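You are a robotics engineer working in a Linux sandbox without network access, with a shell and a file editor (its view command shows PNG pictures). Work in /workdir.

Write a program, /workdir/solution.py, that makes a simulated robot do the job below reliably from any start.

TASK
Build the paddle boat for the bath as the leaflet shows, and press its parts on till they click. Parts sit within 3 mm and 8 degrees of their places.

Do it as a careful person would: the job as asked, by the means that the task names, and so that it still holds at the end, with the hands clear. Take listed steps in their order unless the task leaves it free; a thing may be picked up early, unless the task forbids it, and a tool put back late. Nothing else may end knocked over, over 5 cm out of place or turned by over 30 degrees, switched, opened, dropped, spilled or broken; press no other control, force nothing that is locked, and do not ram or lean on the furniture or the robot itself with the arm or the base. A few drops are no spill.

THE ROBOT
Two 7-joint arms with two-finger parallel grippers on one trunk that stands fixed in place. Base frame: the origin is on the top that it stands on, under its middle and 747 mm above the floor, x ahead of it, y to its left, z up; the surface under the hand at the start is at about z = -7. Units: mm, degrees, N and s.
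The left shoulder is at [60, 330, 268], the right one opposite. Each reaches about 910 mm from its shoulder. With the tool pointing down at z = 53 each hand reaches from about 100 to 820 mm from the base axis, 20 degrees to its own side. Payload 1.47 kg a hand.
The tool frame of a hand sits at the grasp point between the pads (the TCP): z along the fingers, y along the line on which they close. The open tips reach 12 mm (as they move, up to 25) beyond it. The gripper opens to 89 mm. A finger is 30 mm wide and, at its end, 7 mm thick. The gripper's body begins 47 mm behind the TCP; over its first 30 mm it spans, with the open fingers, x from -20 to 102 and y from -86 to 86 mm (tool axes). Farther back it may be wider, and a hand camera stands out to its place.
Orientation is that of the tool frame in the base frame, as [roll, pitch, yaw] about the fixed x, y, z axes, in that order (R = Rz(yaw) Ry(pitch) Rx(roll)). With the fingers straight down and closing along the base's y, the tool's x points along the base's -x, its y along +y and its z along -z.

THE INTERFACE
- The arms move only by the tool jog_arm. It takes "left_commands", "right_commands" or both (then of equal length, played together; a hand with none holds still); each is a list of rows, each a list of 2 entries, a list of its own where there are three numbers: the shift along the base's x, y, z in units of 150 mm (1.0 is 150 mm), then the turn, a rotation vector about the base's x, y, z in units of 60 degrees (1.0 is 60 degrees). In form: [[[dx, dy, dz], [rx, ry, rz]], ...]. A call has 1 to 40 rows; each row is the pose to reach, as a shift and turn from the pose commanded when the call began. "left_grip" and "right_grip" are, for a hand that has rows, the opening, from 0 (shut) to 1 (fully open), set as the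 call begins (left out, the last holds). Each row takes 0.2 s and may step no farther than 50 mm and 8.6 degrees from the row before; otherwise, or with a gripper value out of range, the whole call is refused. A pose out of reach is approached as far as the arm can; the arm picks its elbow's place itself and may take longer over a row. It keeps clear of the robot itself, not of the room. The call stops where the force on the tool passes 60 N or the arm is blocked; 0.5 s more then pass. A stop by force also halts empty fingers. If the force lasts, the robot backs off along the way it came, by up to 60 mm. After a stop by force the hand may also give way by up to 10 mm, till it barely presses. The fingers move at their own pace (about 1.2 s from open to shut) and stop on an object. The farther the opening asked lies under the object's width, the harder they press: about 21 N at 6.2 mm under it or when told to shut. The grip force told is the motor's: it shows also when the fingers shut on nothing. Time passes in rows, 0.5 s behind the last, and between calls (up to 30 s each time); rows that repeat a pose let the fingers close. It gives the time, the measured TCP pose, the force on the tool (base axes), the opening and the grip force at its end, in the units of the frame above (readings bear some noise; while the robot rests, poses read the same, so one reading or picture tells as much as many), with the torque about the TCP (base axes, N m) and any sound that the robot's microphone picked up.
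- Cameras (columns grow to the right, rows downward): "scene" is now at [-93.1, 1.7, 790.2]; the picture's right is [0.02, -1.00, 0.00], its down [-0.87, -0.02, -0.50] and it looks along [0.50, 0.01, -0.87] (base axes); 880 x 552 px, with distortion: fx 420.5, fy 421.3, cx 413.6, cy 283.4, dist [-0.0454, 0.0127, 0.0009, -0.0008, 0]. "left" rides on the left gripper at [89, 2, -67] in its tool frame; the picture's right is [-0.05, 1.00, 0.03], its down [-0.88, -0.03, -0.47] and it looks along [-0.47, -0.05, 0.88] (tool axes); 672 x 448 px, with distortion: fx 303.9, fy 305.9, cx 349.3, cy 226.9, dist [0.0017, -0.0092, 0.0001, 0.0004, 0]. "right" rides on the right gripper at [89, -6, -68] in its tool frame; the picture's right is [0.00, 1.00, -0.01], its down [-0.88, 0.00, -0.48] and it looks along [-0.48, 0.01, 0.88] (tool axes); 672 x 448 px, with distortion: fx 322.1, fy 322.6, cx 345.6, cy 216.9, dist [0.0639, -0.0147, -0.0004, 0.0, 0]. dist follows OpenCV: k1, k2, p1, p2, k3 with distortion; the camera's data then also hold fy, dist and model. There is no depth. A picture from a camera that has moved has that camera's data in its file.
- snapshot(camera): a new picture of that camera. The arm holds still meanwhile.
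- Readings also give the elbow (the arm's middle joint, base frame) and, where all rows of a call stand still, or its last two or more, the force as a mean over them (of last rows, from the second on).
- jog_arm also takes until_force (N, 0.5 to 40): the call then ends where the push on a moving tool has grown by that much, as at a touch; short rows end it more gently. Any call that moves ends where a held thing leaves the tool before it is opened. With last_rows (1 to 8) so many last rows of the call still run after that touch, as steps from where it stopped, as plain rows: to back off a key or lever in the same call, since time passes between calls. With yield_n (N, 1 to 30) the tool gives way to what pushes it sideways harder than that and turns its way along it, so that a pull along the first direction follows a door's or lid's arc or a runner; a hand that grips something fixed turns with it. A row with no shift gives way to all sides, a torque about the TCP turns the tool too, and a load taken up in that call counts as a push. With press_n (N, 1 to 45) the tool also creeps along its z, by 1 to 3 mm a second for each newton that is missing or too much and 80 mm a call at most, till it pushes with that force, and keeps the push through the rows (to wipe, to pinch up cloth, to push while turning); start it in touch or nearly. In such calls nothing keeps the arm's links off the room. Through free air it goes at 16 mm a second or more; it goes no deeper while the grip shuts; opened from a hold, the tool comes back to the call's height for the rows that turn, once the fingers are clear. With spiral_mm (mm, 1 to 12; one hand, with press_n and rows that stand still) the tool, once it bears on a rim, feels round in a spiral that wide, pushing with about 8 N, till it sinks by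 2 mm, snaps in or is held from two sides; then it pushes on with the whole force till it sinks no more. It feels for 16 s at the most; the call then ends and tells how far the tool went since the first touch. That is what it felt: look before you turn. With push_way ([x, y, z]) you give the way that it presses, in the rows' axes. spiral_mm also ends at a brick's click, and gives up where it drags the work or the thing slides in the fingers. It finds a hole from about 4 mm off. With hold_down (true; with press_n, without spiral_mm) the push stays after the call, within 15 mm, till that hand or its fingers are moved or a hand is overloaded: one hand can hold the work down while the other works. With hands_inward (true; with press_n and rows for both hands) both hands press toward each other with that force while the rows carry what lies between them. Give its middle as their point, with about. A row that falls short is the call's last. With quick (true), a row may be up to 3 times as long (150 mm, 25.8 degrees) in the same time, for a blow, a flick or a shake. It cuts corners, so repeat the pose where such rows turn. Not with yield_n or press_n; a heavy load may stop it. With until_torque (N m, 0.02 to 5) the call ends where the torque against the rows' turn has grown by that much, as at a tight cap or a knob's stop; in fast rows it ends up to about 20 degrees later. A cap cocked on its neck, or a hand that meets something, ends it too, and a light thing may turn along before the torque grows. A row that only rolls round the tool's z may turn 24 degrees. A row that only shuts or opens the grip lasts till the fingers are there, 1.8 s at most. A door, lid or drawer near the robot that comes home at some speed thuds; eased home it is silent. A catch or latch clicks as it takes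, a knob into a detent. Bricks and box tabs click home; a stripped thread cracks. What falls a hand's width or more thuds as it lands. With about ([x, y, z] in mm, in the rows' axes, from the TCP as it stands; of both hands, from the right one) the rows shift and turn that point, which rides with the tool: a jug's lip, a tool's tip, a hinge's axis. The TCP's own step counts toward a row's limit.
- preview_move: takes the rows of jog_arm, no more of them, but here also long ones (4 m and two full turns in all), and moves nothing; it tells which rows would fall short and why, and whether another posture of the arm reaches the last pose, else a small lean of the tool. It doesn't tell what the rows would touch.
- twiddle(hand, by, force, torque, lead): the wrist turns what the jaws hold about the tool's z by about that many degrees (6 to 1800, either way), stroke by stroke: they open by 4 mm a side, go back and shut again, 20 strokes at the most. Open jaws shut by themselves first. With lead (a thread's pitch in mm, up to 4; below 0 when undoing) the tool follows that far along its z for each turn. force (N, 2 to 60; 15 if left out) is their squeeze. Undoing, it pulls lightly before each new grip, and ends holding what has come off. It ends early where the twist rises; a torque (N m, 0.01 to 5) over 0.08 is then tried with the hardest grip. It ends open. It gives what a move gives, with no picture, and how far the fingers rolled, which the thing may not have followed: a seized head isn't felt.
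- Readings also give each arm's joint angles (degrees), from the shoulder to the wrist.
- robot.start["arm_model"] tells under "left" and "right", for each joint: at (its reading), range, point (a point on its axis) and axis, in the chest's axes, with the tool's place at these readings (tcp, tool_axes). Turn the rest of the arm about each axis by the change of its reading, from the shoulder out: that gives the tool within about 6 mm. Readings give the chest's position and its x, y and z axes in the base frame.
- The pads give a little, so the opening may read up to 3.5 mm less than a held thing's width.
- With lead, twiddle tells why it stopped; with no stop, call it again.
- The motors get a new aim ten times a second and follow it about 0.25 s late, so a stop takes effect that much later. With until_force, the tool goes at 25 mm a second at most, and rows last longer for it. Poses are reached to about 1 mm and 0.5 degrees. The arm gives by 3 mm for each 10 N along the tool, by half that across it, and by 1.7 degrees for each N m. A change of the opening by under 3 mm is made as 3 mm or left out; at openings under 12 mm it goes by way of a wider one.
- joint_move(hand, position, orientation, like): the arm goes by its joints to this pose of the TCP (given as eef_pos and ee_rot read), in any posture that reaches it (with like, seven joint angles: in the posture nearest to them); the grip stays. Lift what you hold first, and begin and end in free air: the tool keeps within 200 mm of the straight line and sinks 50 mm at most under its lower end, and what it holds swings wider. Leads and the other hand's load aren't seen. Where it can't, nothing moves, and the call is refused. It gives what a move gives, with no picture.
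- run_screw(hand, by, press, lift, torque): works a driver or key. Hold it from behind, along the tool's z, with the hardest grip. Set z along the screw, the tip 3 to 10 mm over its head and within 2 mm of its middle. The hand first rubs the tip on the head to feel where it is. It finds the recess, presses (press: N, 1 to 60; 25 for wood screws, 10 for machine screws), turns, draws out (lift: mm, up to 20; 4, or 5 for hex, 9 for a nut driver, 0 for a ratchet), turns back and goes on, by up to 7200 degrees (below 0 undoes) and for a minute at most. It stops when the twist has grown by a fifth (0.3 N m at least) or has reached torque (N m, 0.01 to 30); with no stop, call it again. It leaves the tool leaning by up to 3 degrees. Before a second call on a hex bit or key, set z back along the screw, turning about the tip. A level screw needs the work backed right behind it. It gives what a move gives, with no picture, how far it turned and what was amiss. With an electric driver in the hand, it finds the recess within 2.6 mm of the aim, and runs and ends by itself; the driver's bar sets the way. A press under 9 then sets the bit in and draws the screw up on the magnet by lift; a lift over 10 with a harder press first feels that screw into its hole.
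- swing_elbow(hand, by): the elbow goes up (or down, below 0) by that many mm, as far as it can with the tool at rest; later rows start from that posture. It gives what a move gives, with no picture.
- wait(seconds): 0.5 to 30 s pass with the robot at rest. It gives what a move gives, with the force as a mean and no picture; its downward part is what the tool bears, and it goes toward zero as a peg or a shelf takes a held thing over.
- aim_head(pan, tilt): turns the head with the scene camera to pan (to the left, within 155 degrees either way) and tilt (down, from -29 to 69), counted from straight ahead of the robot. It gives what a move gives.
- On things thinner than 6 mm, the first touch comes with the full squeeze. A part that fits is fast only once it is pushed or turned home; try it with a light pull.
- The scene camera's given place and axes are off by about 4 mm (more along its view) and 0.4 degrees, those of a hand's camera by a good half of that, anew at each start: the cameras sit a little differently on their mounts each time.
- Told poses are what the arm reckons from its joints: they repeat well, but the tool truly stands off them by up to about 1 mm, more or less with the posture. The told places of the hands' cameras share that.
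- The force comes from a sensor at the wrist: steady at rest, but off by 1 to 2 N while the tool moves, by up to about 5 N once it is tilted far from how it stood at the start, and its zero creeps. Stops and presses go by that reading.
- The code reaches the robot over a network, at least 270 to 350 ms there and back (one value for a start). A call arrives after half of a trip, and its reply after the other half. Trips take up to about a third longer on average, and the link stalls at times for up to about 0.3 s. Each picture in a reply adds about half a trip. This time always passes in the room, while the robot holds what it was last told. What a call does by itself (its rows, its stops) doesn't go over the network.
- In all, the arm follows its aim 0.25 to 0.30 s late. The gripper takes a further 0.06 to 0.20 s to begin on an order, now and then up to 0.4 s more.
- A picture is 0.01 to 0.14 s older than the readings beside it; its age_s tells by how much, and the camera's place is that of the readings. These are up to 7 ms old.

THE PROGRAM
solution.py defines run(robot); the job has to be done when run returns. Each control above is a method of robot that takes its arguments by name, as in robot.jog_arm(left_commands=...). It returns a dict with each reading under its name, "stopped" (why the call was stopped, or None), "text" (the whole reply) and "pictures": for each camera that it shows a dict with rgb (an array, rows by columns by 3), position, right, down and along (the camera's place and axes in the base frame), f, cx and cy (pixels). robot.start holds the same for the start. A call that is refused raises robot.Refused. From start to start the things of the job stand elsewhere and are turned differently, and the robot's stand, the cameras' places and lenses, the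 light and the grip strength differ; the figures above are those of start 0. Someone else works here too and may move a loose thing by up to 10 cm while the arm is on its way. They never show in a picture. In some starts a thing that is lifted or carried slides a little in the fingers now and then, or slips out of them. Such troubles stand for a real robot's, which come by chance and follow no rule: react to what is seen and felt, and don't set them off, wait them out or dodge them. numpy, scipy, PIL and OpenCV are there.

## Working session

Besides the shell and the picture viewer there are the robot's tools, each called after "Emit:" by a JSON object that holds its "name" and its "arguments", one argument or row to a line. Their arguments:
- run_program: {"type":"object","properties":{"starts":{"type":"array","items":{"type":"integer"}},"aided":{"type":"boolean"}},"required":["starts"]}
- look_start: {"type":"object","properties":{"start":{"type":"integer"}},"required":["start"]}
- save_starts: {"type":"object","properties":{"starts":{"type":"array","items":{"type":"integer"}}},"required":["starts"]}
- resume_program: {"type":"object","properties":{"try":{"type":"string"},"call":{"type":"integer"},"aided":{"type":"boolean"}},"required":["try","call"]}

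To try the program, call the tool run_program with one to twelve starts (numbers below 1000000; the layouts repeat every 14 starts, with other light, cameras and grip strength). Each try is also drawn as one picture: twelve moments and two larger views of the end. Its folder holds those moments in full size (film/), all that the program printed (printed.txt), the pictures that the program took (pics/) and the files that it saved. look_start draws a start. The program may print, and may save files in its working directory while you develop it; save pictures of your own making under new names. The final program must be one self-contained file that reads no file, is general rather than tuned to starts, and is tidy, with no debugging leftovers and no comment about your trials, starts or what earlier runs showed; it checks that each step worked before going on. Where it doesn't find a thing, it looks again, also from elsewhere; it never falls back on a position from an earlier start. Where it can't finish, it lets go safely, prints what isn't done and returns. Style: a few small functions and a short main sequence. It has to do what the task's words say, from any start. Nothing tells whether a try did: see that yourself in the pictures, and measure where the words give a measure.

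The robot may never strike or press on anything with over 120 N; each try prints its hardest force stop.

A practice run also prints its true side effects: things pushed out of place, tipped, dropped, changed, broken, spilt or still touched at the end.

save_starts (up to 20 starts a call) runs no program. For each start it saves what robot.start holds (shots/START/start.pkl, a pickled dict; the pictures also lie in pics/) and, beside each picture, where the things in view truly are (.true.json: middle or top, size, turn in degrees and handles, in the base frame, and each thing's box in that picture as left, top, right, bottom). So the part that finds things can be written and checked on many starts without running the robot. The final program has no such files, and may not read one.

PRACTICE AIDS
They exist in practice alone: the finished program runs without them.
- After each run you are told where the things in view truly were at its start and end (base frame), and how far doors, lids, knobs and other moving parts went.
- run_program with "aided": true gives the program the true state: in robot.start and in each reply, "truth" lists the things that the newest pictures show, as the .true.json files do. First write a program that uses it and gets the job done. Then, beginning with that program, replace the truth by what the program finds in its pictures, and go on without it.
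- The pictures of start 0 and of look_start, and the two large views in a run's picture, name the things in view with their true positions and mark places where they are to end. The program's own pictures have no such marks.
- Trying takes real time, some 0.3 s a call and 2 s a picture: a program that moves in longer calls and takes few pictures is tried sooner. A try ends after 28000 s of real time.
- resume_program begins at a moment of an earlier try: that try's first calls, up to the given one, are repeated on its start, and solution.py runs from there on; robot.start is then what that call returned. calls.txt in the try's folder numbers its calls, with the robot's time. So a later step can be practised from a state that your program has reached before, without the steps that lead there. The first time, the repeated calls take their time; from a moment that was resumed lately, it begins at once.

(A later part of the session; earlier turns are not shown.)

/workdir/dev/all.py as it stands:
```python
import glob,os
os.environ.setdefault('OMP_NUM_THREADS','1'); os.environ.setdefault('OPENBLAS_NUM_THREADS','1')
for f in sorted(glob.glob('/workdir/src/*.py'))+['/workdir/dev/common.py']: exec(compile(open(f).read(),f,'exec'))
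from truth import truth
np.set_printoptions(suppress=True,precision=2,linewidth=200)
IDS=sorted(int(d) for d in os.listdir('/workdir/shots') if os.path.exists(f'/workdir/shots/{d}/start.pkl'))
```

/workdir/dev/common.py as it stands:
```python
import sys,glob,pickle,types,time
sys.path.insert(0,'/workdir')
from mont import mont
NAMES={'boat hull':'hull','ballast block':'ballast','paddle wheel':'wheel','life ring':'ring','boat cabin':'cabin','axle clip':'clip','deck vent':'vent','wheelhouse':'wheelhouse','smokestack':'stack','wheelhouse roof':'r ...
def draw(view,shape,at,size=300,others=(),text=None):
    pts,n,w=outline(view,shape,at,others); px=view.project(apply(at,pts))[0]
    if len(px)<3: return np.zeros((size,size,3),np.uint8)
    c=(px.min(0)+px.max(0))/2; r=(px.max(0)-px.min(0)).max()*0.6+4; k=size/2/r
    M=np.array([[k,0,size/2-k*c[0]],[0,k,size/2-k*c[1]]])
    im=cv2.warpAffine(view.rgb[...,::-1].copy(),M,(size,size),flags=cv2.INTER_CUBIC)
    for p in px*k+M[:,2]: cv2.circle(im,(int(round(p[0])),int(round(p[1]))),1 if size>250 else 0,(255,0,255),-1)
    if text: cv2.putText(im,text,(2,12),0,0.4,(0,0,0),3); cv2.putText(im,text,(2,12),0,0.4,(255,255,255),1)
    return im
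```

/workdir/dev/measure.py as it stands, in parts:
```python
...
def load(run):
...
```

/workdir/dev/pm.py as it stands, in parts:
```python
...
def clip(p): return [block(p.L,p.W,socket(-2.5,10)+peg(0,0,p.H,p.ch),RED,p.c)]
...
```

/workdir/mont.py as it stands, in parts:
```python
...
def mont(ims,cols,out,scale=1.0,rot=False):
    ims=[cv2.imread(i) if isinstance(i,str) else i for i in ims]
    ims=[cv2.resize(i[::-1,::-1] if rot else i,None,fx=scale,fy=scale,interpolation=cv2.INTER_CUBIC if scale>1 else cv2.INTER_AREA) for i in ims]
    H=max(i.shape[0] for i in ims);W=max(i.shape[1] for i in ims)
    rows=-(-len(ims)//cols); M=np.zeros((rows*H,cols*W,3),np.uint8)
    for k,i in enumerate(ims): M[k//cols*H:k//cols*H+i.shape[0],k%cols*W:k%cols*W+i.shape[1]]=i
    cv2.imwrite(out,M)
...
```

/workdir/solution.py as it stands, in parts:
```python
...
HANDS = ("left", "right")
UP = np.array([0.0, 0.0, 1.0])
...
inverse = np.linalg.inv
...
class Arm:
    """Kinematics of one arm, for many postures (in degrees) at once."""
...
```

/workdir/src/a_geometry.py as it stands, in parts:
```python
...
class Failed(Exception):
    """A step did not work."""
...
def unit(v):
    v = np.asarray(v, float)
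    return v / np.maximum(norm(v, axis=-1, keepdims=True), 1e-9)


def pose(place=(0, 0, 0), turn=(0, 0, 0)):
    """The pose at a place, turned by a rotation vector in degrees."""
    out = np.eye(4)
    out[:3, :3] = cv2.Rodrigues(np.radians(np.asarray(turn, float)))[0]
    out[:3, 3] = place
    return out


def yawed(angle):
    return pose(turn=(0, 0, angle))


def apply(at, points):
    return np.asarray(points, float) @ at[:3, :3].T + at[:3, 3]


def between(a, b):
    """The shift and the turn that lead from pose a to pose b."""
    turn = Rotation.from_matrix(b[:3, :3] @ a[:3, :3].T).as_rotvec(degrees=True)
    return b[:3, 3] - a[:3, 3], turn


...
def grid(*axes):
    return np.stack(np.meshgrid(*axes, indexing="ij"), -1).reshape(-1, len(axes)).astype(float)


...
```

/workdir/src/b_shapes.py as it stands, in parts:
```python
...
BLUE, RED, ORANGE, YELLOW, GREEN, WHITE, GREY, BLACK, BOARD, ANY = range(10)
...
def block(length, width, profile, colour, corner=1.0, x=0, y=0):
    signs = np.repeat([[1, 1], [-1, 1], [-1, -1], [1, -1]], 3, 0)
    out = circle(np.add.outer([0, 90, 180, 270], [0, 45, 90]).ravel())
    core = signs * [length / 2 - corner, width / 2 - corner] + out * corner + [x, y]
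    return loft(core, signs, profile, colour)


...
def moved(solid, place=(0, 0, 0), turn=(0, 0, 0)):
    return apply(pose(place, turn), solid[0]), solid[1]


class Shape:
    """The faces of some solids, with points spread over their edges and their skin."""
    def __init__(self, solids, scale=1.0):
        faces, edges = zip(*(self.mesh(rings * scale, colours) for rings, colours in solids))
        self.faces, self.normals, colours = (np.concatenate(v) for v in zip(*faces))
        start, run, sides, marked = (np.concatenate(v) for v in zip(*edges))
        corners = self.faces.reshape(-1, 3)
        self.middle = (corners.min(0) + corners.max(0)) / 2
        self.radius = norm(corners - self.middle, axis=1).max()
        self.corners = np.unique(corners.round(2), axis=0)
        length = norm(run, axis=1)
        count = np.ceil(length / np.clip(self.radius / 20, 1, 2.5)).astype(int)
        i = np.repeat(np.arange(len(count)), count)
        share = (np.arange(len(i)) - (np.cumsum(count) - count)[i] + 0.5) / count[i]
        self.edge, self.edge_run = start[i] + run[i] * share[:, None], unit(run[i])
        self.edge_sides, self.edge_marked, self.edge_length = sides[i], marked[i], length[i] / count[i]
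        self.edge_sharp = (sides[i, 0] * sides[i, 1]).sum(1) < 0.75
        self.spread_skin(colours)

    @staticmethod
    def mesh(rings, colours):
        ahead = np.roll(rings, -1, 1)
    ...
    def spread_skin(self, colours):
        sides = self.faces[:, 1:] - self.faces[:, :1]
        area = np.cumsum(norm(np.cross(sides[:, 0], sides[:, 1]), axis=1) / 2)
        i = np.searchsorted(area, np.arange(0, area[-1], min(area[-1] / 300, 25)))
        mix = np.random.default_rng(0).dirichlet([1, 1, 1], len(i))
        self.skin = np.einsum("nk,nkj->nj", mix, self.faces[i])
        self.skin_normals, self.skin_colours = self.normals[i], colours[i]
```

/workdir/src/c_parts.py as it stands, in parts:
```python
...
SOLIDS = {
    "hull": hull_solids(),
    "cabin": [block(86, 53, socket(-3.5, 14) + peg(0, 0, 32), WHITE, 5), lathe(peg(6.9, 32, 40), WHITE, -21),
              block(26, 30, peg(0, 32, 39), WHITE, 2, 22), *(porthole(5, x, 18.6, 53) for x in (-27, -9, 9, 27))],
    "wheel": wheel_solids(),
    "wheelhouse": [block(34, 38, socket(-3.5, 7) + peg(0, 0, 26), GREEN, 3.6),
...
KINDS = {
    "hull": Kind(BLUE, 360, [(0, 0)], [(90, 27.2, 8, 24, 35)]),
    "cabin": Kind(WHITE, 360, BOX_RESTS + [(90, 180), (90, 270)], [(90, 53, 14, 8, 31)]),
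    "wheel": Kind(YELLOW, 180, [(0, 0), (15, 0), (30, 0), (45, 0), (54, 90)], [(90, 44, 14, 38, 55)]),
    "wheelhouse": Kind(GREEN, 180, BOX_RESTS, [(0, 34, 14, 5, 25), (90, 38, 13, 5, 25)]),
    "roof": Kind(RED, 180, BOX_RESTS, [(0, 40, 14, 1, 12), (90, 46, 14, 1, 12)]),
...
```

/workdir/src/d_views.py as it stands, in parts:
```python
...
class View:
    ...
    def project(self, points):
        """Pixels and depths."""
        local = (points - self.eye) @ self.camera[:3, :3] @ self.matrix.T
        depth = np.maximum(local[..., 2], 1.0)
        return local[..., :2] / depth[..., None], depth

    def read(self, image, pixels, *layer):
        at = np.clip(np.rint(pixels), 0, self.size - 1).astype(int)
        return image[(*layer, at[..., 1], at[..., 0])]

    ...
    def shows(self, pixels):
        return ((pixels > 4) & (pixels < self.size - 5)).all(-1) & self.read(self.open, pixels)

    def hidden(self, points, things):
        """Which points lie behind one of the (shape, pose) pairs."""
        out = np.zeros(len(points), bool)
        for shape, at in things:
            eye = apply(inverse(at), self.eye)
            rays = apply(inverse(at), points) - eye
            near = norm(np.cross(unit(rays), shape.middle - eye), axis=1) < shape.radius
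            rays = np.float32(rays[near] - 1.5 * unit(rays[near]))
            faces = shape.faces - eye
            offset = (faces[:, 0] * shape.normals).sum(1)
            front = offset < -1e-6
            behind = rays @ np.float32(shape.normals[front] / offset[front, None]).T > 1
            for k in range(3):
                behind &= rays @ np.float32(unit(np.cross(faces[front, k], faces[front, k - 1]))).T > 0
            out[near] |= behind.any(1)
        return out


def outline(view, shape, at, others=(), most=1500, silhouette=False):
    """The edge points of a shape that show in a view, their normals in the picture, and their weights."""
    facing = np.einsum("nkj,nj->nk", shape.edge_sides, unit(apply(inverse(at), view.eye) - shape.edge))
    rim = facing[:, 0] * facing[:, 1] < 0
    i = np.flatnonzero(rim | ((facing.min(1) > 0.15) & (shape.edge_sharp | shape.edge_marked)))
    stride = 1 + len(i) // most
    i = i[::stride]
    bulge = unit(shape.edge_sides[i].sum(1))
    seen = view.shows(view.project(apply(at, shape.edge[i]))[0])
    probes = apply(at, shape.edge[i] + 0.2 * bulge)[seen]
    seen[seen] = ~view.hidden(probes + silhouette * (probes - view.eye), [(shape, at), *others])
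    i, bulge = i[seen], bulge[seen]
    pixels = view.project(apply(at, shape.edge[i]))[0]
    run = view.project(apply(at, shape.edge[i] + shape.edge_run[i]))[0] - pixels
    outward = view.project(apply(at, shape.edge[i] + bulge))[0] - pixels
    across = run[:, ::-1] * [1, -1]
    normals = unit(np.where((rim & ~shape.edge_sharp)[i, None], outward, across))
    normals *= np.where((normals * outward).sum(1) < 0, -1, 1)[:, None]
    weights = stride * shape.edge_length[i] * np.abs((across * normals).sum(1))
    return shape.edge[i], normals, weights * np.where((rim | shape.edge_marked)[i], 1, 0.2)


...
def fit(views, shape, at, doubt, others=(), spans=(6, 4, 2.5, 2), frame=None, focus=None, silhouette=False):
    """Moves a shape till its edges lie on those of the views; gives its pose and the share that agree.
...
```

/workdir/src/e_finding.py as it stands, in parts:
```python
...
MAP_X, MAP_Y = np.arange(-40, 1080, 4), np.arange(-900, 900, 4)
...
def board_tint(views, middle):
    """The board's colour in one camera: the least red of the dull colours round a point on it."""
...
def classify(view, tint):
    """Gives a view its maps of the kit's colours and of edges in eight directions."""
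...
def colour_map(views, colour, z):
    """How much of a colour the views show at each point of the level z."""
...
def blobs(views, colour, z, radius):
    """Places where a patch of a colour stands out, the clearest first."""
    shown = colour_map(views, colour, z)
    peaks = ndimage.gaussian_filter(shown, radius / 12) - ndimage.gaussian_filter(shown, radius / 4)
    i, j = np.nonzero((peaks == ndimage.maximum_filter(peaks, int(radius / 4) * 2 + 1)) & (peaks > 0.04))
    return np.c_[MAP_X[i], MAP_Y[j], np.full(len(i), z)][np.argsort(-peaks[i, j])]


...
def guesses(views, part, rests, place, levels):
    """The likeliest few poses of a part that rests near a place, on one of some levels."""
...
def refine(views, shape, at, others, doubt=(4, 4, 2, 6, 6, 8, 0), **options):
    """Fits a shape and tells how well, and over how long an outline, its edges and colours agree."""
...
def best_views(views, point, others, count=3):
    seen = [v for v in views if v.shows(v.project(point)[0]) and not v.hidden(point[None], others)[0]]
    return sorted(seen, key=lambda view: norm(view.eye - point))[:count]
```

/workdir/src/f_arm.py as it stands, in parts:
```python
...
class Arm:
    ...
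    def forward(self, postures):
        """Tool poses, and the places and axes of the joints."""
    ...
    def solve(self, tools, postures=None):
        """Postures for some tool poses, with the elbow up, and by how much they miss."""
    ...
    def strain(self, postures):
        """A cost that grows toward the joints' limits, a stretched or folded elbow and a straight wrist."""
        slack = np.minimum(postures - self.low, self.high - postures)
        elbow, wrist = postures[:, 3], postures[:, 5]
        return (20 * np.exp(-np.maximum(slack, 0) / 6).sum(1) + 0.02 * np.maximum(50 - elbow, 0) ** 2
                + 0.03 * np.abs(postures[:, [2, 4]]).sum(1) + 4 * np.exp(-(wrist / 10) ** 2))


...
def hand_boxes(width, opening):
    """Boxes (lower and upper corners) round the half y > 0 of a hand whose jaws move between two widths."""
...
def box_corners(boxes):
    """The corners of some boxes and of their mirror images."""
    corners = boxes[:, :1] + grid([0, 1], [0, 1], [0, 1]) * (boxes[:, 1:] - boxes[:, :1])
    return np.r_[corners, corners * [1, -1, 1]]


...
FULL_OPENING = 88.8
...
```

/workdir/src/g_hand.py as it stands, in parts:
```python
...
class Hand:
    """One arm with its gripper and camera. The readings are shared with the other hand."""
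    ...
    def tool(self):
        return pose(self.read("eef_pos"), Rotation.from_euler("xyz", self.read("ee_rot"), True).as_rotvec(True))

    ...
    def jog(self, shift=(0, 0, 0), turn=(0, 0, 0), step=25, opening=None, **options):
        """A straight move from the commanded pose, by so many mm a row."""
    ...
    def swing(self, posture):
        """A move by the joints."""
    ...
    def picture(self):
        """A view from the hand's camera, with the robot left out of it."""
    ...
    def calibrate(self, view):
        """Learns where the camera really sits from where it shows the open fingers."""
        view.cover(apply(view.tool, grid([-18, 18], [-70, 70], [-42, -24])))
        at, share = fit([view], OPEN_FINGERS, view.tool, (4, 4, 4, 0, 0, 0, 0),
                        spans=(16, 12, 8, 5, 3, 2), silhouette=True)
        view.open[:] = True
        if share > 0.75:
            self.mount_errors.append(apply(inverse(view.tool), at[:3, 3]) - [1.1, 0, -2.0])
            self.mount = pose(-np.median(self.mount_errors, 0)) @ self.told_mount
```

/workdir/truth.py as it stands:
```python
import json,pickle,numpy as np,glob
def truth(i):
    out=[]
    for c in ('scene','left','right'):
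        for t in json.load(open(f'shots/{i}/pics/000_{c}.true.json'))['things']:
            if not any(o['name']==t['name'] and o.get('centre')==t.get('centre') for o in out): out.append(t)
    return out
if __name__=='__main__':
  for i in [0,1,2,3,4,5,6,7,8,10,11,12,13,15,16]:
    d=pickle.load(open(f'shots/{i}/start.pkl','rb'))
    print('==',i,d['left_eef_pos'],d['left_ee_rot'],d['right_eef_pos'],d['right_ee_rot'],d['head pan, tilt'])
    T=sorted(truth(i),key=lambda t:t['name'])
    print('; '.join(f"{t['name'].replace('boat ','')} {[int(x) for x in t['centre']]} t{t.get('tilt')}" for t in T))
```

```bash
cd /workdir && sed -i 's/if share > 0.75:/if share > 0.68:/' src/g_hand.py && cat >> src/c_parts.py <<'E'

# The leaflet's steps in their order: the part, what it goes on and where, over how many mm it slides
# on, and whether it clicks.
Step = namedtuple("Step", "name parent place travel clicks")
STEPS = [
    Step("ballast", "hull", (0, 0, 18), 23, False),
    Step("cabin", "hull", (0, 0, 36), 13, True),
    Step("wheel", "hull", (-112.6, 0, 6.2), 16, False),
    Step("clip", "hull", (-112.6, 33.6, 38.5), 8, True),
    Step("clip", "hull", (-112.6, -33.6, 38.5), 8, True),
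    Step("vent", "hull", (-61.4, 22.1, 36), 8, True),
    Step("vent", "hull", (-61.4, -22.1, 36), 8, True),
    Step("stack", "cabin", (-21, 0, 32), 8, True),
    Step("wheelhouse", "cabin", (22, 0, 32), 7, True),
    Step("ring", "stack", (0, 0, 0), 47, False),
    Step("crown", "stack", (0, 0, 40), 7, True),
    Step("roof", "wheelhouse", (0, 0, 26), 6, True),
    Step("duck", "hull", (66.1, 0, 36), 8, True),
    Step("mast", "hull", (103.3, 0, 36), 8, True),
    Step("flag", "mast", (0, 0, 69.3), 11, True),
]
BOARD_SIZE = np.array([670, 330, 7])
LEAFLET_LEAN = 22
LEAFLET = Shape([moved(block(410, 280, [(0, -2), (0, 0)], ANY, y=140), turn=(90 - LEAFLET_LEAN, 0, 0))])
E
python3 - <<'E'
p='/workdir/src/b_shapes.py'; s=open(p).read()
s=s.replace('''        self.spread_skin(colours)
''','''        self.spread_skin(colours)
        points = np.r_[self.edge, self.skin]
        self.cloud = points[np.unique(np.rint(points / 3.5), axis=0, return_index=True)[1]]
''')
open(p,'w').write(s)
E
cat > src/h_bench.py <<'E'


# ---------------------------------------------------------------- what stands where

class Part:
    def __init__(self, name, step=None):
        self.name, self.step, self.kind = name, step, KINDS[name]
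        self.shape, self.at, self.mounted = Shape(SOLIDS[name]), None, False

    @property
    def middle(self):
        return apply(self.at, self.shape.middle)


class Bench:
    """The hands and all that is known of the things on the table."""

    def __init__(self, robot):
        readings = dict(robot.start)
        self.robot, self.hands = robot, [Hand(robot, name, readings) for name in HANDS]
        self.hands[0].other, self.hands[1].other = self.hands[::-1]
        self.parts = [Part("hull")] + [Part(step.name, step) for step in STEPS]
        self.hull, self.scale = self.parts[0], 1.0
        self.board = self.leaflet = None
        self.random = np.random.default_rng(0)

    def resize(self, scale):
        self.scale = scale
        for part in self.parts:
            part.shape = Shape(SOLIDS[part.name], scale)

    def parent(self, part):
        return next(other for other in self.parts if other.name == part.step.parent)

    def seat(self, part):
        return self.parent(part).at @ pose(np.multiply(part.step.place, self.scale))

    def move_boat(self, at):
        change = at @ inverse(self.hull.at)
        for part in self.parts:
            if part.mounted or part is self.hull:
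                part.at = change @ part.at

    def placed(self, without=()):
        return [part for part in self.parts if part.at is not None and part not in without]

    def things(self, without=()):
        """Shapes and poses of all that may hide something."""
        leaflet = [] if self.leaflet is None else [(LEAFLET, self.leaflet)]
        return [(part.shape, part.at) for part in self.placed(without)] + leaflet

    def inside_board(self, points):
        """How far some points lie within the board's edges."""
        return (BOARD_SIZE[:2] / 2 - np.abs(apply(inverse(self.board), points)[..., :2])).min(-1)

    def ground(self, points, margin=0):
        return self.board[2, 3] - BOARD_SIZE[2] * (self.inside_board(points) < -margin)

    def obstacles(self, without=()):
        """Points with radii that cover the parts, the leaflet and the post of the robot's head."""
        post = [(-0.4 * max(z - 330, 0), 0, z, 48 if z < 700 else 90) for z in range(0, 850, 25)]
        points = [np.insert(apply(part.at, part.shape.cloud), 3, 0, 1) for part in self.placed(without)]
        if self.leaflet is not None:
            sheet = grid(np.linspace(-205, 205, 28), np.linspace(0, 280, 20), [-8])
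            stand = grid(np.linspace(-190, 190, 14), range(30, 180, 25), [0])
            points += [np.insert(apply(self.leaflet @ pose(turn=(90 - LEAFLET_LEAN, 0, 0)), sheet), 3, 15, 1),
                       np.insert(apply(self.leaflet, stand), 3, 22, 1)]
        return np.concatenate([post, *points])


def box_gap(boxes, points):
    """The least distance from some boxes to some points with radii."""
    beyond = np.maximum(boxes[:, :1] - points[:, :3], points[:, :3] - boxes[:, 1:])
    return (norm(np.maximum(beyond, 0), axis=2) + np.minimum(beyond.max(2), 0) - points[:, 3]).min(initial=30)


def hand_gap(tool, boxes, points):
    """The least distance, up to 30, from a hand to some points with radii."""
    x, y, z = tool[:3, :3].T @ (points[:, :3] - tool[:3, 3]).T
    y, reach, low, high = np.abs(y), points[:, 3] + 30, boxes[:, 0].min(0), boxes[:, 1].max(0)
    front = boxes[boxes[:, 1, 2] > -45]
    near = (x > low[0] - reach) & (x < high[0] + reach) & (y < high[1] + reach) & (z > low[2] - reach)
    near &= (z < reach - 45) | ((z < high[2] + reach) & (np.abs(x) < np.abs(front[..., 0]).max() + reach))
    return box_gap(boxes, np.c_[x[near], y[near], z[near], points[near, 3]])


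class Space:
    """What one hand and its arm have to keep clear of."""

    def __init__(self, bench, hand, without=()):
        self.bench, self.hand = bench, hand
        other = hand.other
        fingers = [(0, side * other.width / 2, z, 40 - z) for side in (-1, 1) for z in (10, -20)]
        gripper = np.array(fingers + [(0, 0, -60, 70), (0, 0, -120, 75), (85, 0, -80, 60)], float)
        gripper[:, :3] = apply(other.tool, gripper[:, :3])
        points = np.r_[bench.obstacles(without), other.arm.balls(other.posture)[0], gripper]
        self.fine = np.r_[points, hand.arm.balls(hand.posture)[0, :4]]
        self.coarse = points[(points[:, 3] > 0) | (np.arange(len(points)) % 16 == 0)]

    def gaps(self, tool, balls, boxes):
        """The hand's and the links' distances from things, and the fingers' and the rest's from the table."""
        links = (cdist(balls[6:, :3], self.coarse[:, :3]) - balls[6:, 3:] - self.coarse[:, 3]).min()
        corners = apply(tool, box_corners(boxes))
        heights = corners[..., 2] - (UNSEEN_HEIGHT if self.bench.leaflet is None else self.bench.ground(corners, 6))
        heights = heights.min(1).reshape(2, -1).min(0)
        rest = min(heights[3:7].min(), (balls[11:, 2] - balls[11:, 3]).min())
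        return np.array([hand_gap(tool, boxes, self.fine), links, heights.min(), rest])


UNSEEN_HEIGHT = 225
E
cat > src/i_moving.py <<'E'


# ---------------------------------------------------------------- getting about

PARKED = np.array([-40.0, -30, 0, 130, 0, 60, 0])
JOINT_SWEEP = np.array([1, 1, 0.6, 0.8, 0.45, 0.45, 0.2])
DOWN = pose(turn=(0, 180, 0))


def cheapest(costs, extra, patience=150):
    """The index with the least sum of its cost and of an extra cost that is dear to compute, and that sum."""
    best, least = None, np.inf
    for i in np.argsort(costs):
        patience -= best is not None
        if costs[i] >= least or patience < 0:
            break
        total = costs[i] + extra(i)
        if total < least:
            best, least = i, total
    return best, least


def carried_boxes(hand):
    boxes = hand_boxes(hand.width, hand.width)
    if hand.held is None:
        return boxes
    corners = apply(inverse(hand.grasp), hand.held.shape.corners)
    corners[:, 1] = np.abs(corners[:, 1])
    return np.r_[boxes, [[corners.min(0) * [1, 0, 1], corners.max(0)]]]


def route(bench, hand, goal):
    """Postures that lead to a goal, each in a straight line of the joints from the last and clear of all."""
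    arm, space, boxes = hand.arm, Space(bench, hand), carried_boxes(hand)
    ends = np.array([hand.posture, goal, (hand.posture + goal) / 2])
    raised = [arm.solve(pose(UP * z) @ arm.forward(ends)[0], ends)[0] for z in (40, 110, 210, 320)]
    folded = np.where([1, 0, 0, 0, 0, 0, 1], ends, PARKED)
    stops = np.r_[ends, np.clip(np.concatenate([*raised, folded]), arm.low, arm.high)]

    def gaps(postures):
        return (space.gaps(*pair, boxes) for pair in zip(arm.forward(postures)[0], arm.balls(postures)))

    def blocked(a, b):
        needed = np.min([[15, 12, 55, 40]] + [at_ends[k] - 3 for k in (a, b) if k < 2], axis=0)
        count = int(np.abs((stops[a] - stops[b]) * JOINT_SWEEP).max() / 1.5) + 3
        return any((gap < needed).any() for gap in gaps(np.linspace(stops[a], stops[b], count)))

    at_ends, lengths = list(gaps(ends[:2])), cdist(stops * JOINT_SWEEP, stops * JOINT_SWEEP) + 25
    while (before := dijkstra(lengths, indices=0, return_predecessors=True)[1])[1] >= 0:
        path = [1]
        while path[0]:
            path.insert(0, before[path[0]])
        leg = next((leg for leg in zip(path, path[1:]) if blocked(*leg)), None)
        if leg is None:
            return stops[path]
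        lengths[leg] = 0
    raise Failed(f"no free way for the {hand.name} arm")


def travel(bench, hand, goal):
    if np.abs(goal - hand.posture).max() < 0.5:
        return
    for start, stop in itertools.pairwise(route(bench, hand, goal)):
        for posture in np.linspace(start, stop, int(np.abs(stop - start)[:6].max() / 60) + 2)[1:]:
            hand.swing(posture)


def park(bench, hand):
    if np.abs(hand.posture - PARKED).max() > 10:
        travel(bench, hand, PARKED)


def viewpoint(bench, hand, point, distance, near, unlike):
    """The best posture from which a hand's camera sees a point, and its cost."""
    yaw, tilt, farther = grid(range(0, 360, 20), [-10, 8, 28, 48, 66], [1, 1.3, 1.8]).T
    tools = np.array([pose(point) @ yawed(a) @ DOWN @ pose(turn=(0, t, 0)) @
                      pose(-apply(hand.mount, UP * distance * k)) for a, t, k in zip(yaw, tilt, farther)])
    postures, miss = hand.arm.solve(tools)
    cameras, balls = tools @ hand.mount, hand.arm.balls(postures)
    costs = ((tilt - 28) / 14) ** 2 + 50 * (farther - 1) + hand.arm.strain(postures)
    costs += 0.15 * norm((postures - (hand.posture if near is None else near)) * JOINT_SWEEP, axis=1)
    for eye in unlike:
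        costs += 40 * np.exp(-(norm(unit(point - eye) - cameras[:, :3, 2], axis=1) / 0.4) ** 2)
    space, boxes = Space(bench, hand), hand_boxes(0, FULL_OPENING)
    screens = [(shape, at) for shape, at in bench.things() if norm(apply(at, shape.middle) - point) > 20]

    def trouble(i):
        clear = (space.gaps(tools[i], balls[i], boxes) > [20, 15, 58, 43]).all()
        return 30 * hidden(cameras[i, :3, 3], point[None], screens)[0] if clear else np.inf

    best, cost = cheapest(np.where(miss < 1, costs, np.inf), trouble)
    return cost, hand, postures[best]


def look_at(bench, point, distance, hands=None, near=None, unlike=()):
    """A picture of a point, by the hand that gets there best, and from another side than some eyes."""
    options = [viewpoint(bench, hand, point, distance, near, unlike) for hand in hands or bench.hands]
    cost, hand, posture = min(options, key=lambda option: option[0])
    if cost == np.inf:
        raise Failed("no place to look from")
    park(bench, hand.other)
    travel(bench, hand, posture)
    return hand.picture()
E
python3 - <<'E'
import re
p='/workdir/src/d_views.py'; s=open(p).read()
a=s.index('    def hidden(self'); b=s.index('def outline(')
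body=s[a:b]; body='\n'.join(l[4:] if l.startswith('    ') else l for l in body.split('\n')).replace('def hidden(self,','def hidden(eye,').replace('apply(inverse(at), self.eye)','apply(inverse(at), eye)')
body=body.replace('eye = apply','origin = apply').replace('- eye','- origin')
s=s[:a]+'\n'+body+s[b:]
s=s.replace('view.hidden(','hidden(view.eye, '); open(p,'w').write(s)
p='/workdir/src/e_finding.py'; s=open(p).read()
s=s.replace('view.hidden(','hidden(view.eye, ').replace('v.hidden(','hidden(v.eye, '); open(p,'w').write(s)
p='/workdir/src/h_bench.py'; s=open(p).read()
s=s.replace('''    def __init__(self, bench, hand, without=()):
        self.bench, self.hand = bench, hand
        other = hand.other
''','''    def __init__(self, bench, hand, other_posture, without=()):
        self.bench, other = bench, hand.other
''').replace('apply(other.tool, gripper','apply(other.arm.forward(other_posture)[0][0], gripper').replace('other.arm.balls(other.posture)','other.arm.balls(other_posture)')
open(p,'w').write(s)
p='/workdir/src/i_moving.py'; s=open(p).read()
s=s.replace('hand.arm, Space(bench, hand),','hand.arm, Space(bench, hand, hand.other.posture),').replace('space, boxes = Space(bench, hand),','space, boxes = Space(bench, hand, PARKED),')
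open(p,'w').write(s)
E
sed -n 38,62p src/d_views.py
cat > src/j_survey.py <<'E'


# ---------------------------------------------------------------- the first look round

def scaled_fit(bench, views, at, doubt, **options):
    """Fits the hull with its size left free, and resizes the kit to it."""
    match = refine(views, bench.hull.shape, at, bench.things([bench.hull]), doubt, **options)
    change = norm(match.at[:3, 0])
    bench.resize(bench.scale * change)
    bench.hull.at = match.at @ np.diag([1 / change] * 3 + [1])


def find_hull(bench, views):
    hull, found = bench.hull, []
    for place in blobs(views, BLUE, 30, hull.shape.radius)[:2]:
        near = best_views(views, place, [], 4)
        found += [(refine(near, hull.shape, at, [], (8, 8, 4, 1, 1, 5, 4), spans=(14, 10, 7, 5, 3, 2)), near)
                  for at in guesses(near, hull, hull.kind.rests, place, [3])]
    match, near = max(found, key=lambda pair: pair[0].share, default=(None, None))
    if match is None or match.share < 0.3:
        raise Failed("the hull is not to be seen")
    scaled_fit(bench, near, match.at, (4, 4, 4, 1, 1, 3, 3))


def find_board(bench, views):
    """The board is the patch of its colour, round the hull, that comes nearest to its size."""
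    level, boxes = bench.hull.at[2, 3], []
    shown = colour_map(views, BOARD, level)
    for least in (0.3, 0.45, 0.6, 0.75):
        labels, count = ndimage.label(ndimage.binary_opening(shown > least, np.ones((5, 5))))
        patches = [grid(MAP_X, MAP_Y)[labels.ravel() == k + 1] for k in range(count)]
        patches = [p for p in patches if len(p) > 800 and norm(p - bench.hull.middle[:2], axis=1).min() < 110]
        if patches:
            boxes.append(cv2.minAreaRect(np.float32(np.concatenate(patches))))
    misfit = [np.abs(np.sort(size)[::-1] - BOARD_SIZE[:2]).max() for _, size, _ in boxes]
    if min(misfit, default=np.inf) > 60:
        raise Failed("the board is not to be seen")
    middle, size, angle = boxes[np.argmin(misfit)]
    stretch = np.diag([*(np.sort(size)[::-1] + 2) / BOARD_SIZE[:2], 1, 1])
    bench.board = pose((*middle, level)) @ yawed(angle + 90 * (size[0] < size[1])) @ stretch


def find_leaflet(bench, views):
    """The leaflet leans back from one of the board's long edges; its print tells which."""
    def printed(at):
        points = apply(at, LEAFLET.skin[::8])
        seen = [(view, view.project(points)[0]) for view in views]
        return np.concatenate([view.read(view.edges.max(0), px[view.shows(px)]) for view, px in seen] + [[0]]).mean()

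    yaw = np.degrees(np.arctan2(bench.board[1, 0], bench.board[0, 0]))
    at = max((pose(bench.board[:3, 3]) @ yawed(yaw + side) @ pose((0, 190, -6)) for side in (0, 180)), key=printed)
    fits = [fit(views, LEAFLET, at @ pose(shift), (15, 8, 1, 1, 0, 2, 2), spans=(12, 8, 5, 3, 2), frame=at)
            for shift in grid([-20, 0, 20], [-6, 6], [0])]
    fitted, share = max(fits, key=lambda pair: pair[1])
    bench.leaflet = fitted if share > 0.3 else at


def overview(bench):
    """Pictures from high above the whole table; leaves both hands parked."""
    views = []
    for hand in bench.hands:
        hand.jog(UP * max(330 - hand.tool[2, 3], 0), opening=FULL_OPENING)
    park(bench, bench.hands[1])
    for hand in bench.hands:
        for swivel in (62, 30, -2, PARKED[0]):
            travel(bench, hand, np.r_[swivel, PARKED[1:]])
            views.append(hand.picture())
    return views


def reread(bench, views):
    """Brings views up to date with what has been learnt about their cameras."""
    for view in views:
        view.camera = view.tool @ view.hand.mount
    find_hull(bench, views)
    for hand in bench.hands:
        hand.tint = board_tint([view for view in views if view.hand is hand], bench.hull.at[:3, 3])
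    for view in views:
        classify(view, view.hand.tint)


def sweep(bench):
    """Closer pictures of the board and of the table round it."""
    points = apply(bench.board, grid([-300, -100, 100, 300], [-120, 120], [0]))
    return [look_at(bench, point, 300) for point in sorted(points, key=lambda p: p[1])]


def measure_hull(bench):
    """Close pictures from three sides give the kit's size and the board's height."""
    views = []
    for _ in range(3):
        views.append(look_at(bench, bench.hull.middle, 215, unlike=[view.eye for view in views]))
    scaled_fit(bench, views, bench.hull.at, (4, 4, 4, 1, 1, 3, 3), spans=(9, 6, 4, 3, 2, 2))
    bench.board[2, 3] = bench.hull.at[2, 3]
    return views
E
cat > dev/tail_survey.py <<'E'


def run(robot):
    robot = Recorder(robot)
    try:
        bench = Bench(robot)
        views = overview(bench)
        reread(bench, views)
        find_board(bench, views)
        find_leaflet(bench, views)
        print('hull', bench.hull.middle.round(1), round(bench.scale * 252.3, 1), 'board', bench.board[:3, 3].round(), 'leaflet', bench.leaflet[:3, 3].round())
        views += sweep(bench)
        views += measure_hull(bench)
        print('hull', bench.hull.middle.round(1), round(bench.scale * 252.3, 1))
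    finally:
        robot.save()
E
cat > dev/recorder.py <<'E'


import pickle, time


class Recorder:
    def __init__(self, robot):
        self._r, self.start, self.Refused, self.log = robot, robot.start, robot.Refused, []

    def __getattr__(self, name):
        def call(**k):
            try:
                reply = getattr(self._r, name)(**k)
            except self._r.Refused as e:
                self.log.append((name, k, str(e)))
                raise
            self.log.append((name, k, self.strip(reply)))
            return reply
        return call

    def strip(self, reply):
        r = dict(reply)
        r['pictures'] = {c: {k: v for k, v in p.items() if k != 'rgb'} for c, p in reply.get('pictures', {}).items()}
        return r

    def save(self):
        pickle.dump((self.strip(self.start), self.log), open('log.pkl', 'wb'))
E
cat > dev/t10.py <<'E'
exec(open('/workdir/dev/all.py').read())
ims=[]
for i in map(int,sys.argv[1:]):
    st=pickle.load(open(f'shots/{i}/start.pkl','rb')); R=types.SimpleNamespace(start=st,snapshot=lambda camera:st); b=Bench(R); t=time.time()
    V=[h.picture() for h in b.hands]; H=[t for t in truth(i) if 'hull' in t['name']][0]
    try:
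        reread(b,V); print(i,'hull',b.hull.middle-H['centre'],b.scale*252.3-H['size'][0],between(yawed(H['yaw']),b.hull.at)[1],time.time()-t)
        ims.append(cv2.cvtColor(np.uint8(255*colour_map(V,BOARD,0)),cv2.COLOR_GRAY2BGR))
        find_board(b,V); find_leaflet(b,V); print(b.board[:3,3],norm(b.board[:3,:3],axis=0)*BOARD_SIZE,apply(inverse(b.board),b.leaflet[:3,3]),time.time()-t)
        ims+=[draw(v,LEAFLET,b.leaflet,450)[85:365] for v in V]
    except Failed as e: print(i,e)
mont(ims,4,'v/a.png')
E
python3 dev/t10.py 0 2 4 8 15
```

```text
        """Leaves out the part of the picture that a convex body hides."""
        pixels, depth = self.project(corners)
        if depth.min() > 10:
            cv2.fillConvexPoly(self.open.view(np.uint8), cv2.convexHull(np.int32(pixels)), 0)

    def shows(self, pixels):
        return ((pixels > 4) & (pixels < self.size - 5)).all(-1) & self.read(self.open, pixels)


def hidden(eye, points, things):
    """Which points lie behind one of the (shape, pose) pairs."""
    out = np.zeros(len(points), bool)
    for shape, at in things:
        origin = apply(inverse(at), eye)
        rays = apply(inverse(at), points) - origin
        near = norm(np.cross(unit(rays), shape.middle - origin), axis=1) < shape.radius
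        rays = np.float32(rays[near] - 1.5 * unit(rays[near]))
        faces = shape.faces - origin
        offset = (faces[:, 0] * shape.normals).sum(1)
        front = offset < -1e-6
        behind = rays @ np.float32(shape.normals[front] / offset[front, None]).T > 1
        for k in range(3):
            behind &= rays @ np.float32(unit(np.cross(faces[front, k], faces[front, k - 1]))).T > 0
        out[near] |= behind.any(1)
    return out
0 hull [-2.25 -0.02  1.14] -2.5612648877784068 [ 0.02 -0.16  0.5 ] 1.1246635913848877
[542.75 106.73   1.13] [630.43 310.82   7.  ] [-34.48 200.31  -5.99] 1.2992031574249268
2 hull [-0.86 -0.15 -0.28] 0.3268829972165861 [ 0.56 -0.11  0.03] 1.1376817226409912
2 the board is not to be seen
4 hull [-1.48 -0.28 -1.28] -1.225472088516085 [-0.16 -0.27  0.2 ] 1.226304531097412
4 the board is not to be seen
8 hull [-2.95  1.29  5.45] -3.5005072594902344 [0.12 0.23 0.06] 1.3729805946350098
[ 565.85 -106.61    6.16] [675.06 325.26   7.  ] [  16.15 -198.58   -3.19] 1.6071720123291016
15 the hull is not to be seen
```

View /workdir/v/a.png

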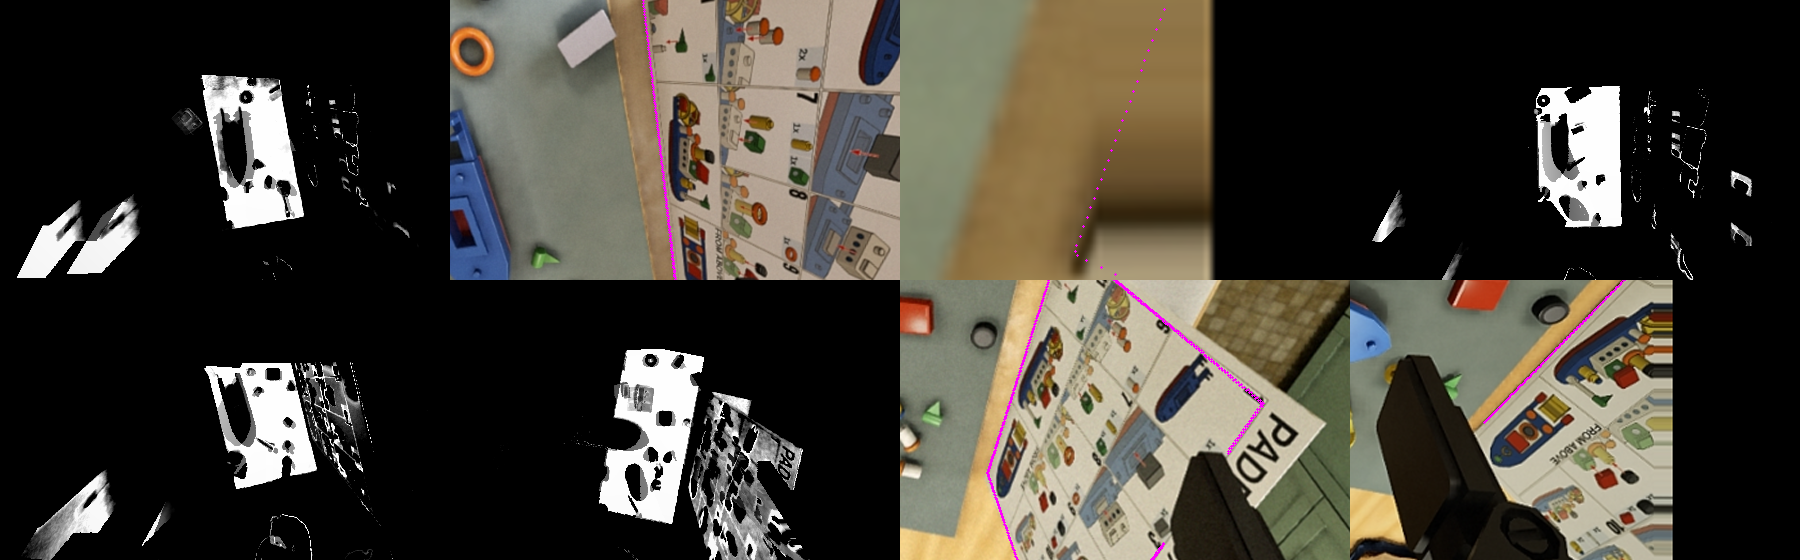

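```bash
cd /workdir && python3 - <<'E'
p='/workdir/src/j_survey.py'; s=open(p).read()
a=s.index('        patches = [grid(MAP_X'); b=s.index('    misfit = ')
s=s[:a]+'''        large = np.flatnonzero(np.bincount(labels.ravel())[1:] > 4000) + 1
        boxes += [cv2.minAreaRect(np.float32(grid(MAP_X, MAP_Y)[labels.ravel() == k])) for k in large]
'''+s[b:]
s=s.replace('labels, count = ndimage.label(ndimage.binary_opening(shown > least, np.ones((5, 5))))','labels = ndimage.label(ndimage.binary_opening(shown > least, np.ones((4, 4))))[0]').replace('its colour, round the hull, that','its colour that')
open(p,'w').write(s)
E
cat > dev/fake.py <<'E'
class Fake:
    class Refused(Exception): pass
    def __init__(s,i):
        s.start=pickle.load(open(f'/workdir/shots/{i}/start.pkl','rb')); s.s=dict(s.start); C=pose(s.s['chest position']); C[:3,:3]=np.transpose(s.s['chest axes'])
        s.arms={h:Arm(s.s['arm_model'][h],C) for h in HANDS}; s.n=0; s.quiet=True
    def set(s,h,q):
        T=s.arms[h].forward(q)[0][0]; s.s[h+'_joint angles']=list(q); s.s[h+'_eef_pos']=list(T[:3,3]); s.s[h+'_ee_rot']=list(Rotation.from_matrix(T[:3,:3]).as_euler('xyz',True)); s.n+=1
        return dict(s.s)
    def joint_move(s,hand,position,orientation,like):
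        if not s.quiet: print('  jm',hand,np.round(like),np.round(position))
        return s.set(hand,like)
    def jog_arm(s,**k):
        h='left' if 'left_commands' in k else 'right'; r=np.array(k[h+'_commands'][-1]); q=s.s[h+'_joint angles']; T=s.arms[h].forward(q)[0][0]; T2=pose(turn=r[1]*60)@T; T2[:3,3]=T[:3,3]+r[0]*150
        if h+'_grip' in k: s.s[h+'_gripper_width']=88.8*k[h+'_grip']
        return s.set(h,s.arms[h].solve(T2[None],q)[0][0])
    def snapshot(s,camera): return s.start
E
cat > dev/t11.py <<'E'
exec(open('/workdir/dev/all.py').read()); exec(open('/workdir/dev/fake.py').read())
Hand.picture=lambda s:None
for i in IDS:
    R=Fake(i); R.quiet=i not in(2,5); b=Bench(R); t=time.time(); overview(b); print(i,R.n,round(time.time()-t,1),end='; ')
E
python3 dev/t11.py
cat > build.sh <<'E'
#!/bin/sh
# build.sh [dev tail files...]
cd /workdir; cat src/*.py "$@" > solution.py; python3 -m py_compile solution.py; rm -rf __pycache__; wc -l solution.py
E
chmod +x build.sh; ./build.sh dev/recorder.py dev/tail_survey.py
```

```text
0 13 0.2; 1 14 0.2;   jm right [  56.  -30.  -56.  107.  -20.   78. -105.] [ 496. -438.  385.]
  jm right [  8. -30. -28. 119. -10.  69. -52.] [ 434. -514.  403.]
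  jm right [-40. -30.   0. 130.   0.  60.   0.] [ 371. -591.  359.]
  jm left [ 62. -30.   0. 130.   0.  60.   0.] [250. -28. 359.]
  jm left [ 30. -30.   0. 130.   0.  60.   0.] [411. 127. 359.]
  jm left [ -2. -30.   0. 130.   0.  60.   0.] [465. 344. 359.]
  jm left [-40. -30.   0. 130.   0.  60.   0.] [371. 591. 359.]
  jm right [ 11. -30.   0. 130.   0.  60.   0.] [ 458. -253.  359.]
  jm right [ 62. -30.   0. 130.   0.  60.   0.] [250.  28. 359.]
  jm right [ 30. -30.   0. 130.   0.  60.   0.] [ 411. -127.  359.]
  jm right [ -2. -30.   0. 130.   0.  60.   0.] [ 465. -344.  359.]
  jm right [-40. -30.   0. 130.   0.  60.   0.] [ 371. -591.  359.]
2 14 0.2; 3 15 0.2; 4 14 0.2;   jm right [  0. -14.   3. 114.  -0.  70. -66.] [ 507. -300.  352.]
  jm right [-40. -30.   0. 130.   0.  60.   0.] [ 371. -590.  359.]
  jm left [-37. -20.  -2. 119.  -0.  75.  61.] [376. 581. 351.]
  jm left [ 13. -25.  -1. 124.  -0.  67.  31.] [456. 248. 354.]
  jm left [ 62. -30.   0. 130.   0.  60.   0.] [250. -28. 359.]
  jm left [ 30. -30.   0. 130.   0.  60.   0.] [411. 128. 359.]
  jm left [ -2. -30.   0. 130.   0.  60.   0.] [465. 344. 359.]
  jm left [-40. -30.   0. 130.   0.  60.   0.] [371. 591. 359.]
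  jm right [ 11. -30.   0. 130.   0.  60.   0.] [ 458. -252.  359.]
  jm right [ 62. -30.   0. 130.   0.  60.   0.] [250.  28. 359.]
  jm right [ 30. -30.   0. 130.   0.  60.   0.] [ 411. -127.  359.]
  jm right [ -2. -30.   0. 130.   0.  60.   0.] [ 465. -344.  359.]
  jm right [-40. -30.   0. 130.   0.  60.   0.] [ 371. -590.  359.]
5 15 0.2; 6 13 0.2; 7 15 0.2; 8 13 0.2; 10 15 0.2; 11 15 0.2; 12 13 0.2; 13 15 0.2; 15 14 0.2; 16 12 0.2; 17 15 0.2; 18 14 0.2; 19 14 0.2; 20 13 0.2; 21 15 0.2; 22 14 0.2; 24 15 0.2; 25 15 0.2; 26 13 0.2; 27 15 0.2; 28 13 0.2; 42 13 0.2; 56 13 0.2; 1001 15 0.2; 1002 13 0.2; 1004 14 0.2; 1005 15 0.2; 5000 13 0.2; 5001 14 0.2; 77777 15 0.2; 123456 13 0.2; 654321 14 0.2; 1077 solution.py
```

```bash
cd /workdir && sed -i 's/^UNSEEN_HEIGHT = 225/UNSEEN_HEIGHT = 235/' src/h_bench.py && ./build.sh dev/recorder.py dev/tail_survey.py; wc -l src/*
```

```text
1077 solution.py
   70 src/a_geometry.py
   96 src/b_shapes.py
  100 src/c_parts.py
  141 src/d_views.py
  129 src/e_finding.py
  114 src/f_arm.py
   79 src/g_hand.py
  109 src/h_bench.py
  103 src/i_moving.py
   93 src/j_survey.py
 1034 total
```

Emit:
{"name": "run_program", "arguments": {
  "starts": [4,13],
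  "aided": true
}}

```text
start 4: the program ran to its end; ended at 76 s after 45 calls; force stops 0; side effects: none; picture: runs/009_start4/film.png
truly, at the start (base frame, mm): boat hull middle [468.0, 46.0, 23.0], turned 16.0 degrees; ballast block middle [328.0, -59.0, 15.0], turned 34.0 degrees; paddle wheel middle [670.0, 40.0, 28.0], turned -15.0 degrees; life ring middle [117.0, 160.0, 5.0], turned 43.0 degrees; boat cabin middle [220.0, 93.0, 20.0], turned 77.0 degrees; axle clip middle [680.0, 250.0, 7.0], turned -140.0 degrees; axle clip middle [525.0, 252.0, 7.0], turned -133.0 degrees; deck vent middle [406.0, 129.0, 10.0], turned -36.0 degrees; deck vent middle [623.0, 251.0, 10.0], turned 16.0 degrees; wheelhouse middle [70.0, -131.0, 9.0], turned -160.0 degrees; smokestack middle [158.0, 12.0, 11.0], turned -172.0 degrees; wheelhouse roof middle [336.0, 192.0, 6.0], turned 1.0 degrees; smokestack crown middle [329.0, 102.0, 7.0], turned 31.0 degrees; duck captain middle [722.0, 248.0, 11.0], turned -7.0 degrees; boat mast middle [610.0, 160.0, 8.0], turned -120.0 degrees; boat flag middle [379.0, 262.0, 7.0], turned 4.0 degrees
truly, at the end (base frame, mm): boat hull middle [468.0, 46.0, 23.0], turned 16.0 degrees; ballast block middle [328.0, -59.0, 15.0], turned 34.0 degrees; paddle wheel middle [670.0, 40.0, 28.0], turned -15.0 degrees; life ring middle [117.0, 160.0, 5.0], turned 43.0 degrees; boat cabin middle [220.0, 93.0, 20.0], turned 77.0 degrees; axle clip middle [680.0, 250.0, 7.0], turned -140.0 degrees; axle clip middle [525.0, 252.0, 7.0], turned -133.0 degrees; deck vent middle [406.0, 129.0, 10.0], turned -36.0 degrees; deck vent middle [623.0, 251.0, 10.0], turned 16.0 degrees; wheelhouse middle [70.0, -131.0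, 9.0], turned -160.0 degrees; smokestack middle [158.0, 12.0, 11.0], turned -172.0 degrees; wheelhouse roof middle [336.0, 192.0, 6.0], turned 1.0 degrees; smokestack crown middle [329.0, 102.0, 7.0], turned 31.0 degrees; duck captain middle [722.0, 248.0, 11.0], turned -7.0 degrees; boat mast middle [610.0, 160.0, 8.0], turned -120.0 degrees; boat flag middle [379.0, 262.0, 7.0], turned 4.0 degrees
hull [470.1  47.2  23.2] 261.7 board [440. 129.  -1.] leaflet [396. 300.  -5.]
hull [468.3  46.5  21.9] 264.3

start 13: the program ran to its end; ended at 84 s after 46 calls; force stops 0; side effects: none; picture: runs/009_start13/film.png
truly, at the start (base frame, mm): boat hull middle [238.0, 361.0, 24.0], turned -75.0 degrees; ballast block middle [82.0, 588.0, 9.0], turned 13.0 degrees; paddle wheel middle [195.0, 103.0, 29.0], turned -127.0 degrees; life ring middle [441.0, 480.0, 5.0], turned 162.0 degrees; boat cabin middle [210.0, 567.0, 21.0], turned 118.0 degrees; axle clip middle [136.0, 399.0, 0.0], turned -83.0 degrees; axle clip middle [299.0, 80.0, 7.0], turned 159.0 degrees; deck vent middle [324.0, 417.0, 10.0], turned 40.0 degrees; deck vent middle [446.0, 259.0, 10.0], turned -138.0 degrees; wheelhouse middle [123.0, 707.0, 10.0], turned -46.0 degrees; smokestack middle [395.0, 625.0, 12.0], turned 180.0 degrees; wheelhouse roof middle [320.0, 689.0, 7.0], turned 75.0 degrees; smokestack crown middle [158.0, 452.0, 7.0], turned -69.0 degrees; duck captain middle [417.0, 160.0, 12.0], turned -86.0 degrees; boat mast middle [409.0, 18.0, 5.0], turned -74.0 degrees; boat flag middle [418.0, 353.0, 8.0], turned 150.0 degrees
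truly, at the end (base frame, mm): boat hull middle [238.0, 361.0, 24.0], turned -75.0 degrees; ballast block middle [82.0, 588.0, 9.0], turned 13.0 degrees; paddle wheel middle [195.0, 103.0, 29.0], turned -127.0 degrees; boat cabin middle [210.0, 567.0, 21.0], turned 118.0 degrees; axle clip middle [136.0, 399.0, 0.0], turned -83.0 degrees; axle clip middle [299.0, 80.0, 7.0], turned 159.0 degrees; deck vent middle [324.0, 417.0, 10.0], turned 40.0 degrees; deck vent middle [446.0, 259.0, 10.0], turned -138.0 degrees; wheelhouse middle [123.0, 707.0, 10.0], turned -46.0 degrees; smokestack middle [395.0, 625.0, 12.0], turned 180.0 degrees; wheelhouse roof middle [320.0, 689.0, 7.0], turned 75.0 degrees; smokestack crown middle [158.0, 452.0, 7.0], turned -69.0 degrees; duck captain middle [417.0, 160.0, 12.0], turned -86.0 degrees; boat mast middle [409.0, 18.0, 5.0], turned -74.0 degrees; boat flag middle [418.0, 353.0, 8.0], turned 150.0 degrees; bath boat board middle [316.0, 370.0, -4.0], turned -87.0 degrees
hull [239.  360.8  24.5] 271.2 board [317. 370.  -0.] leaflet [497. 396.  -3.]
hull [238.5 360.1  22.4] 273.4
```

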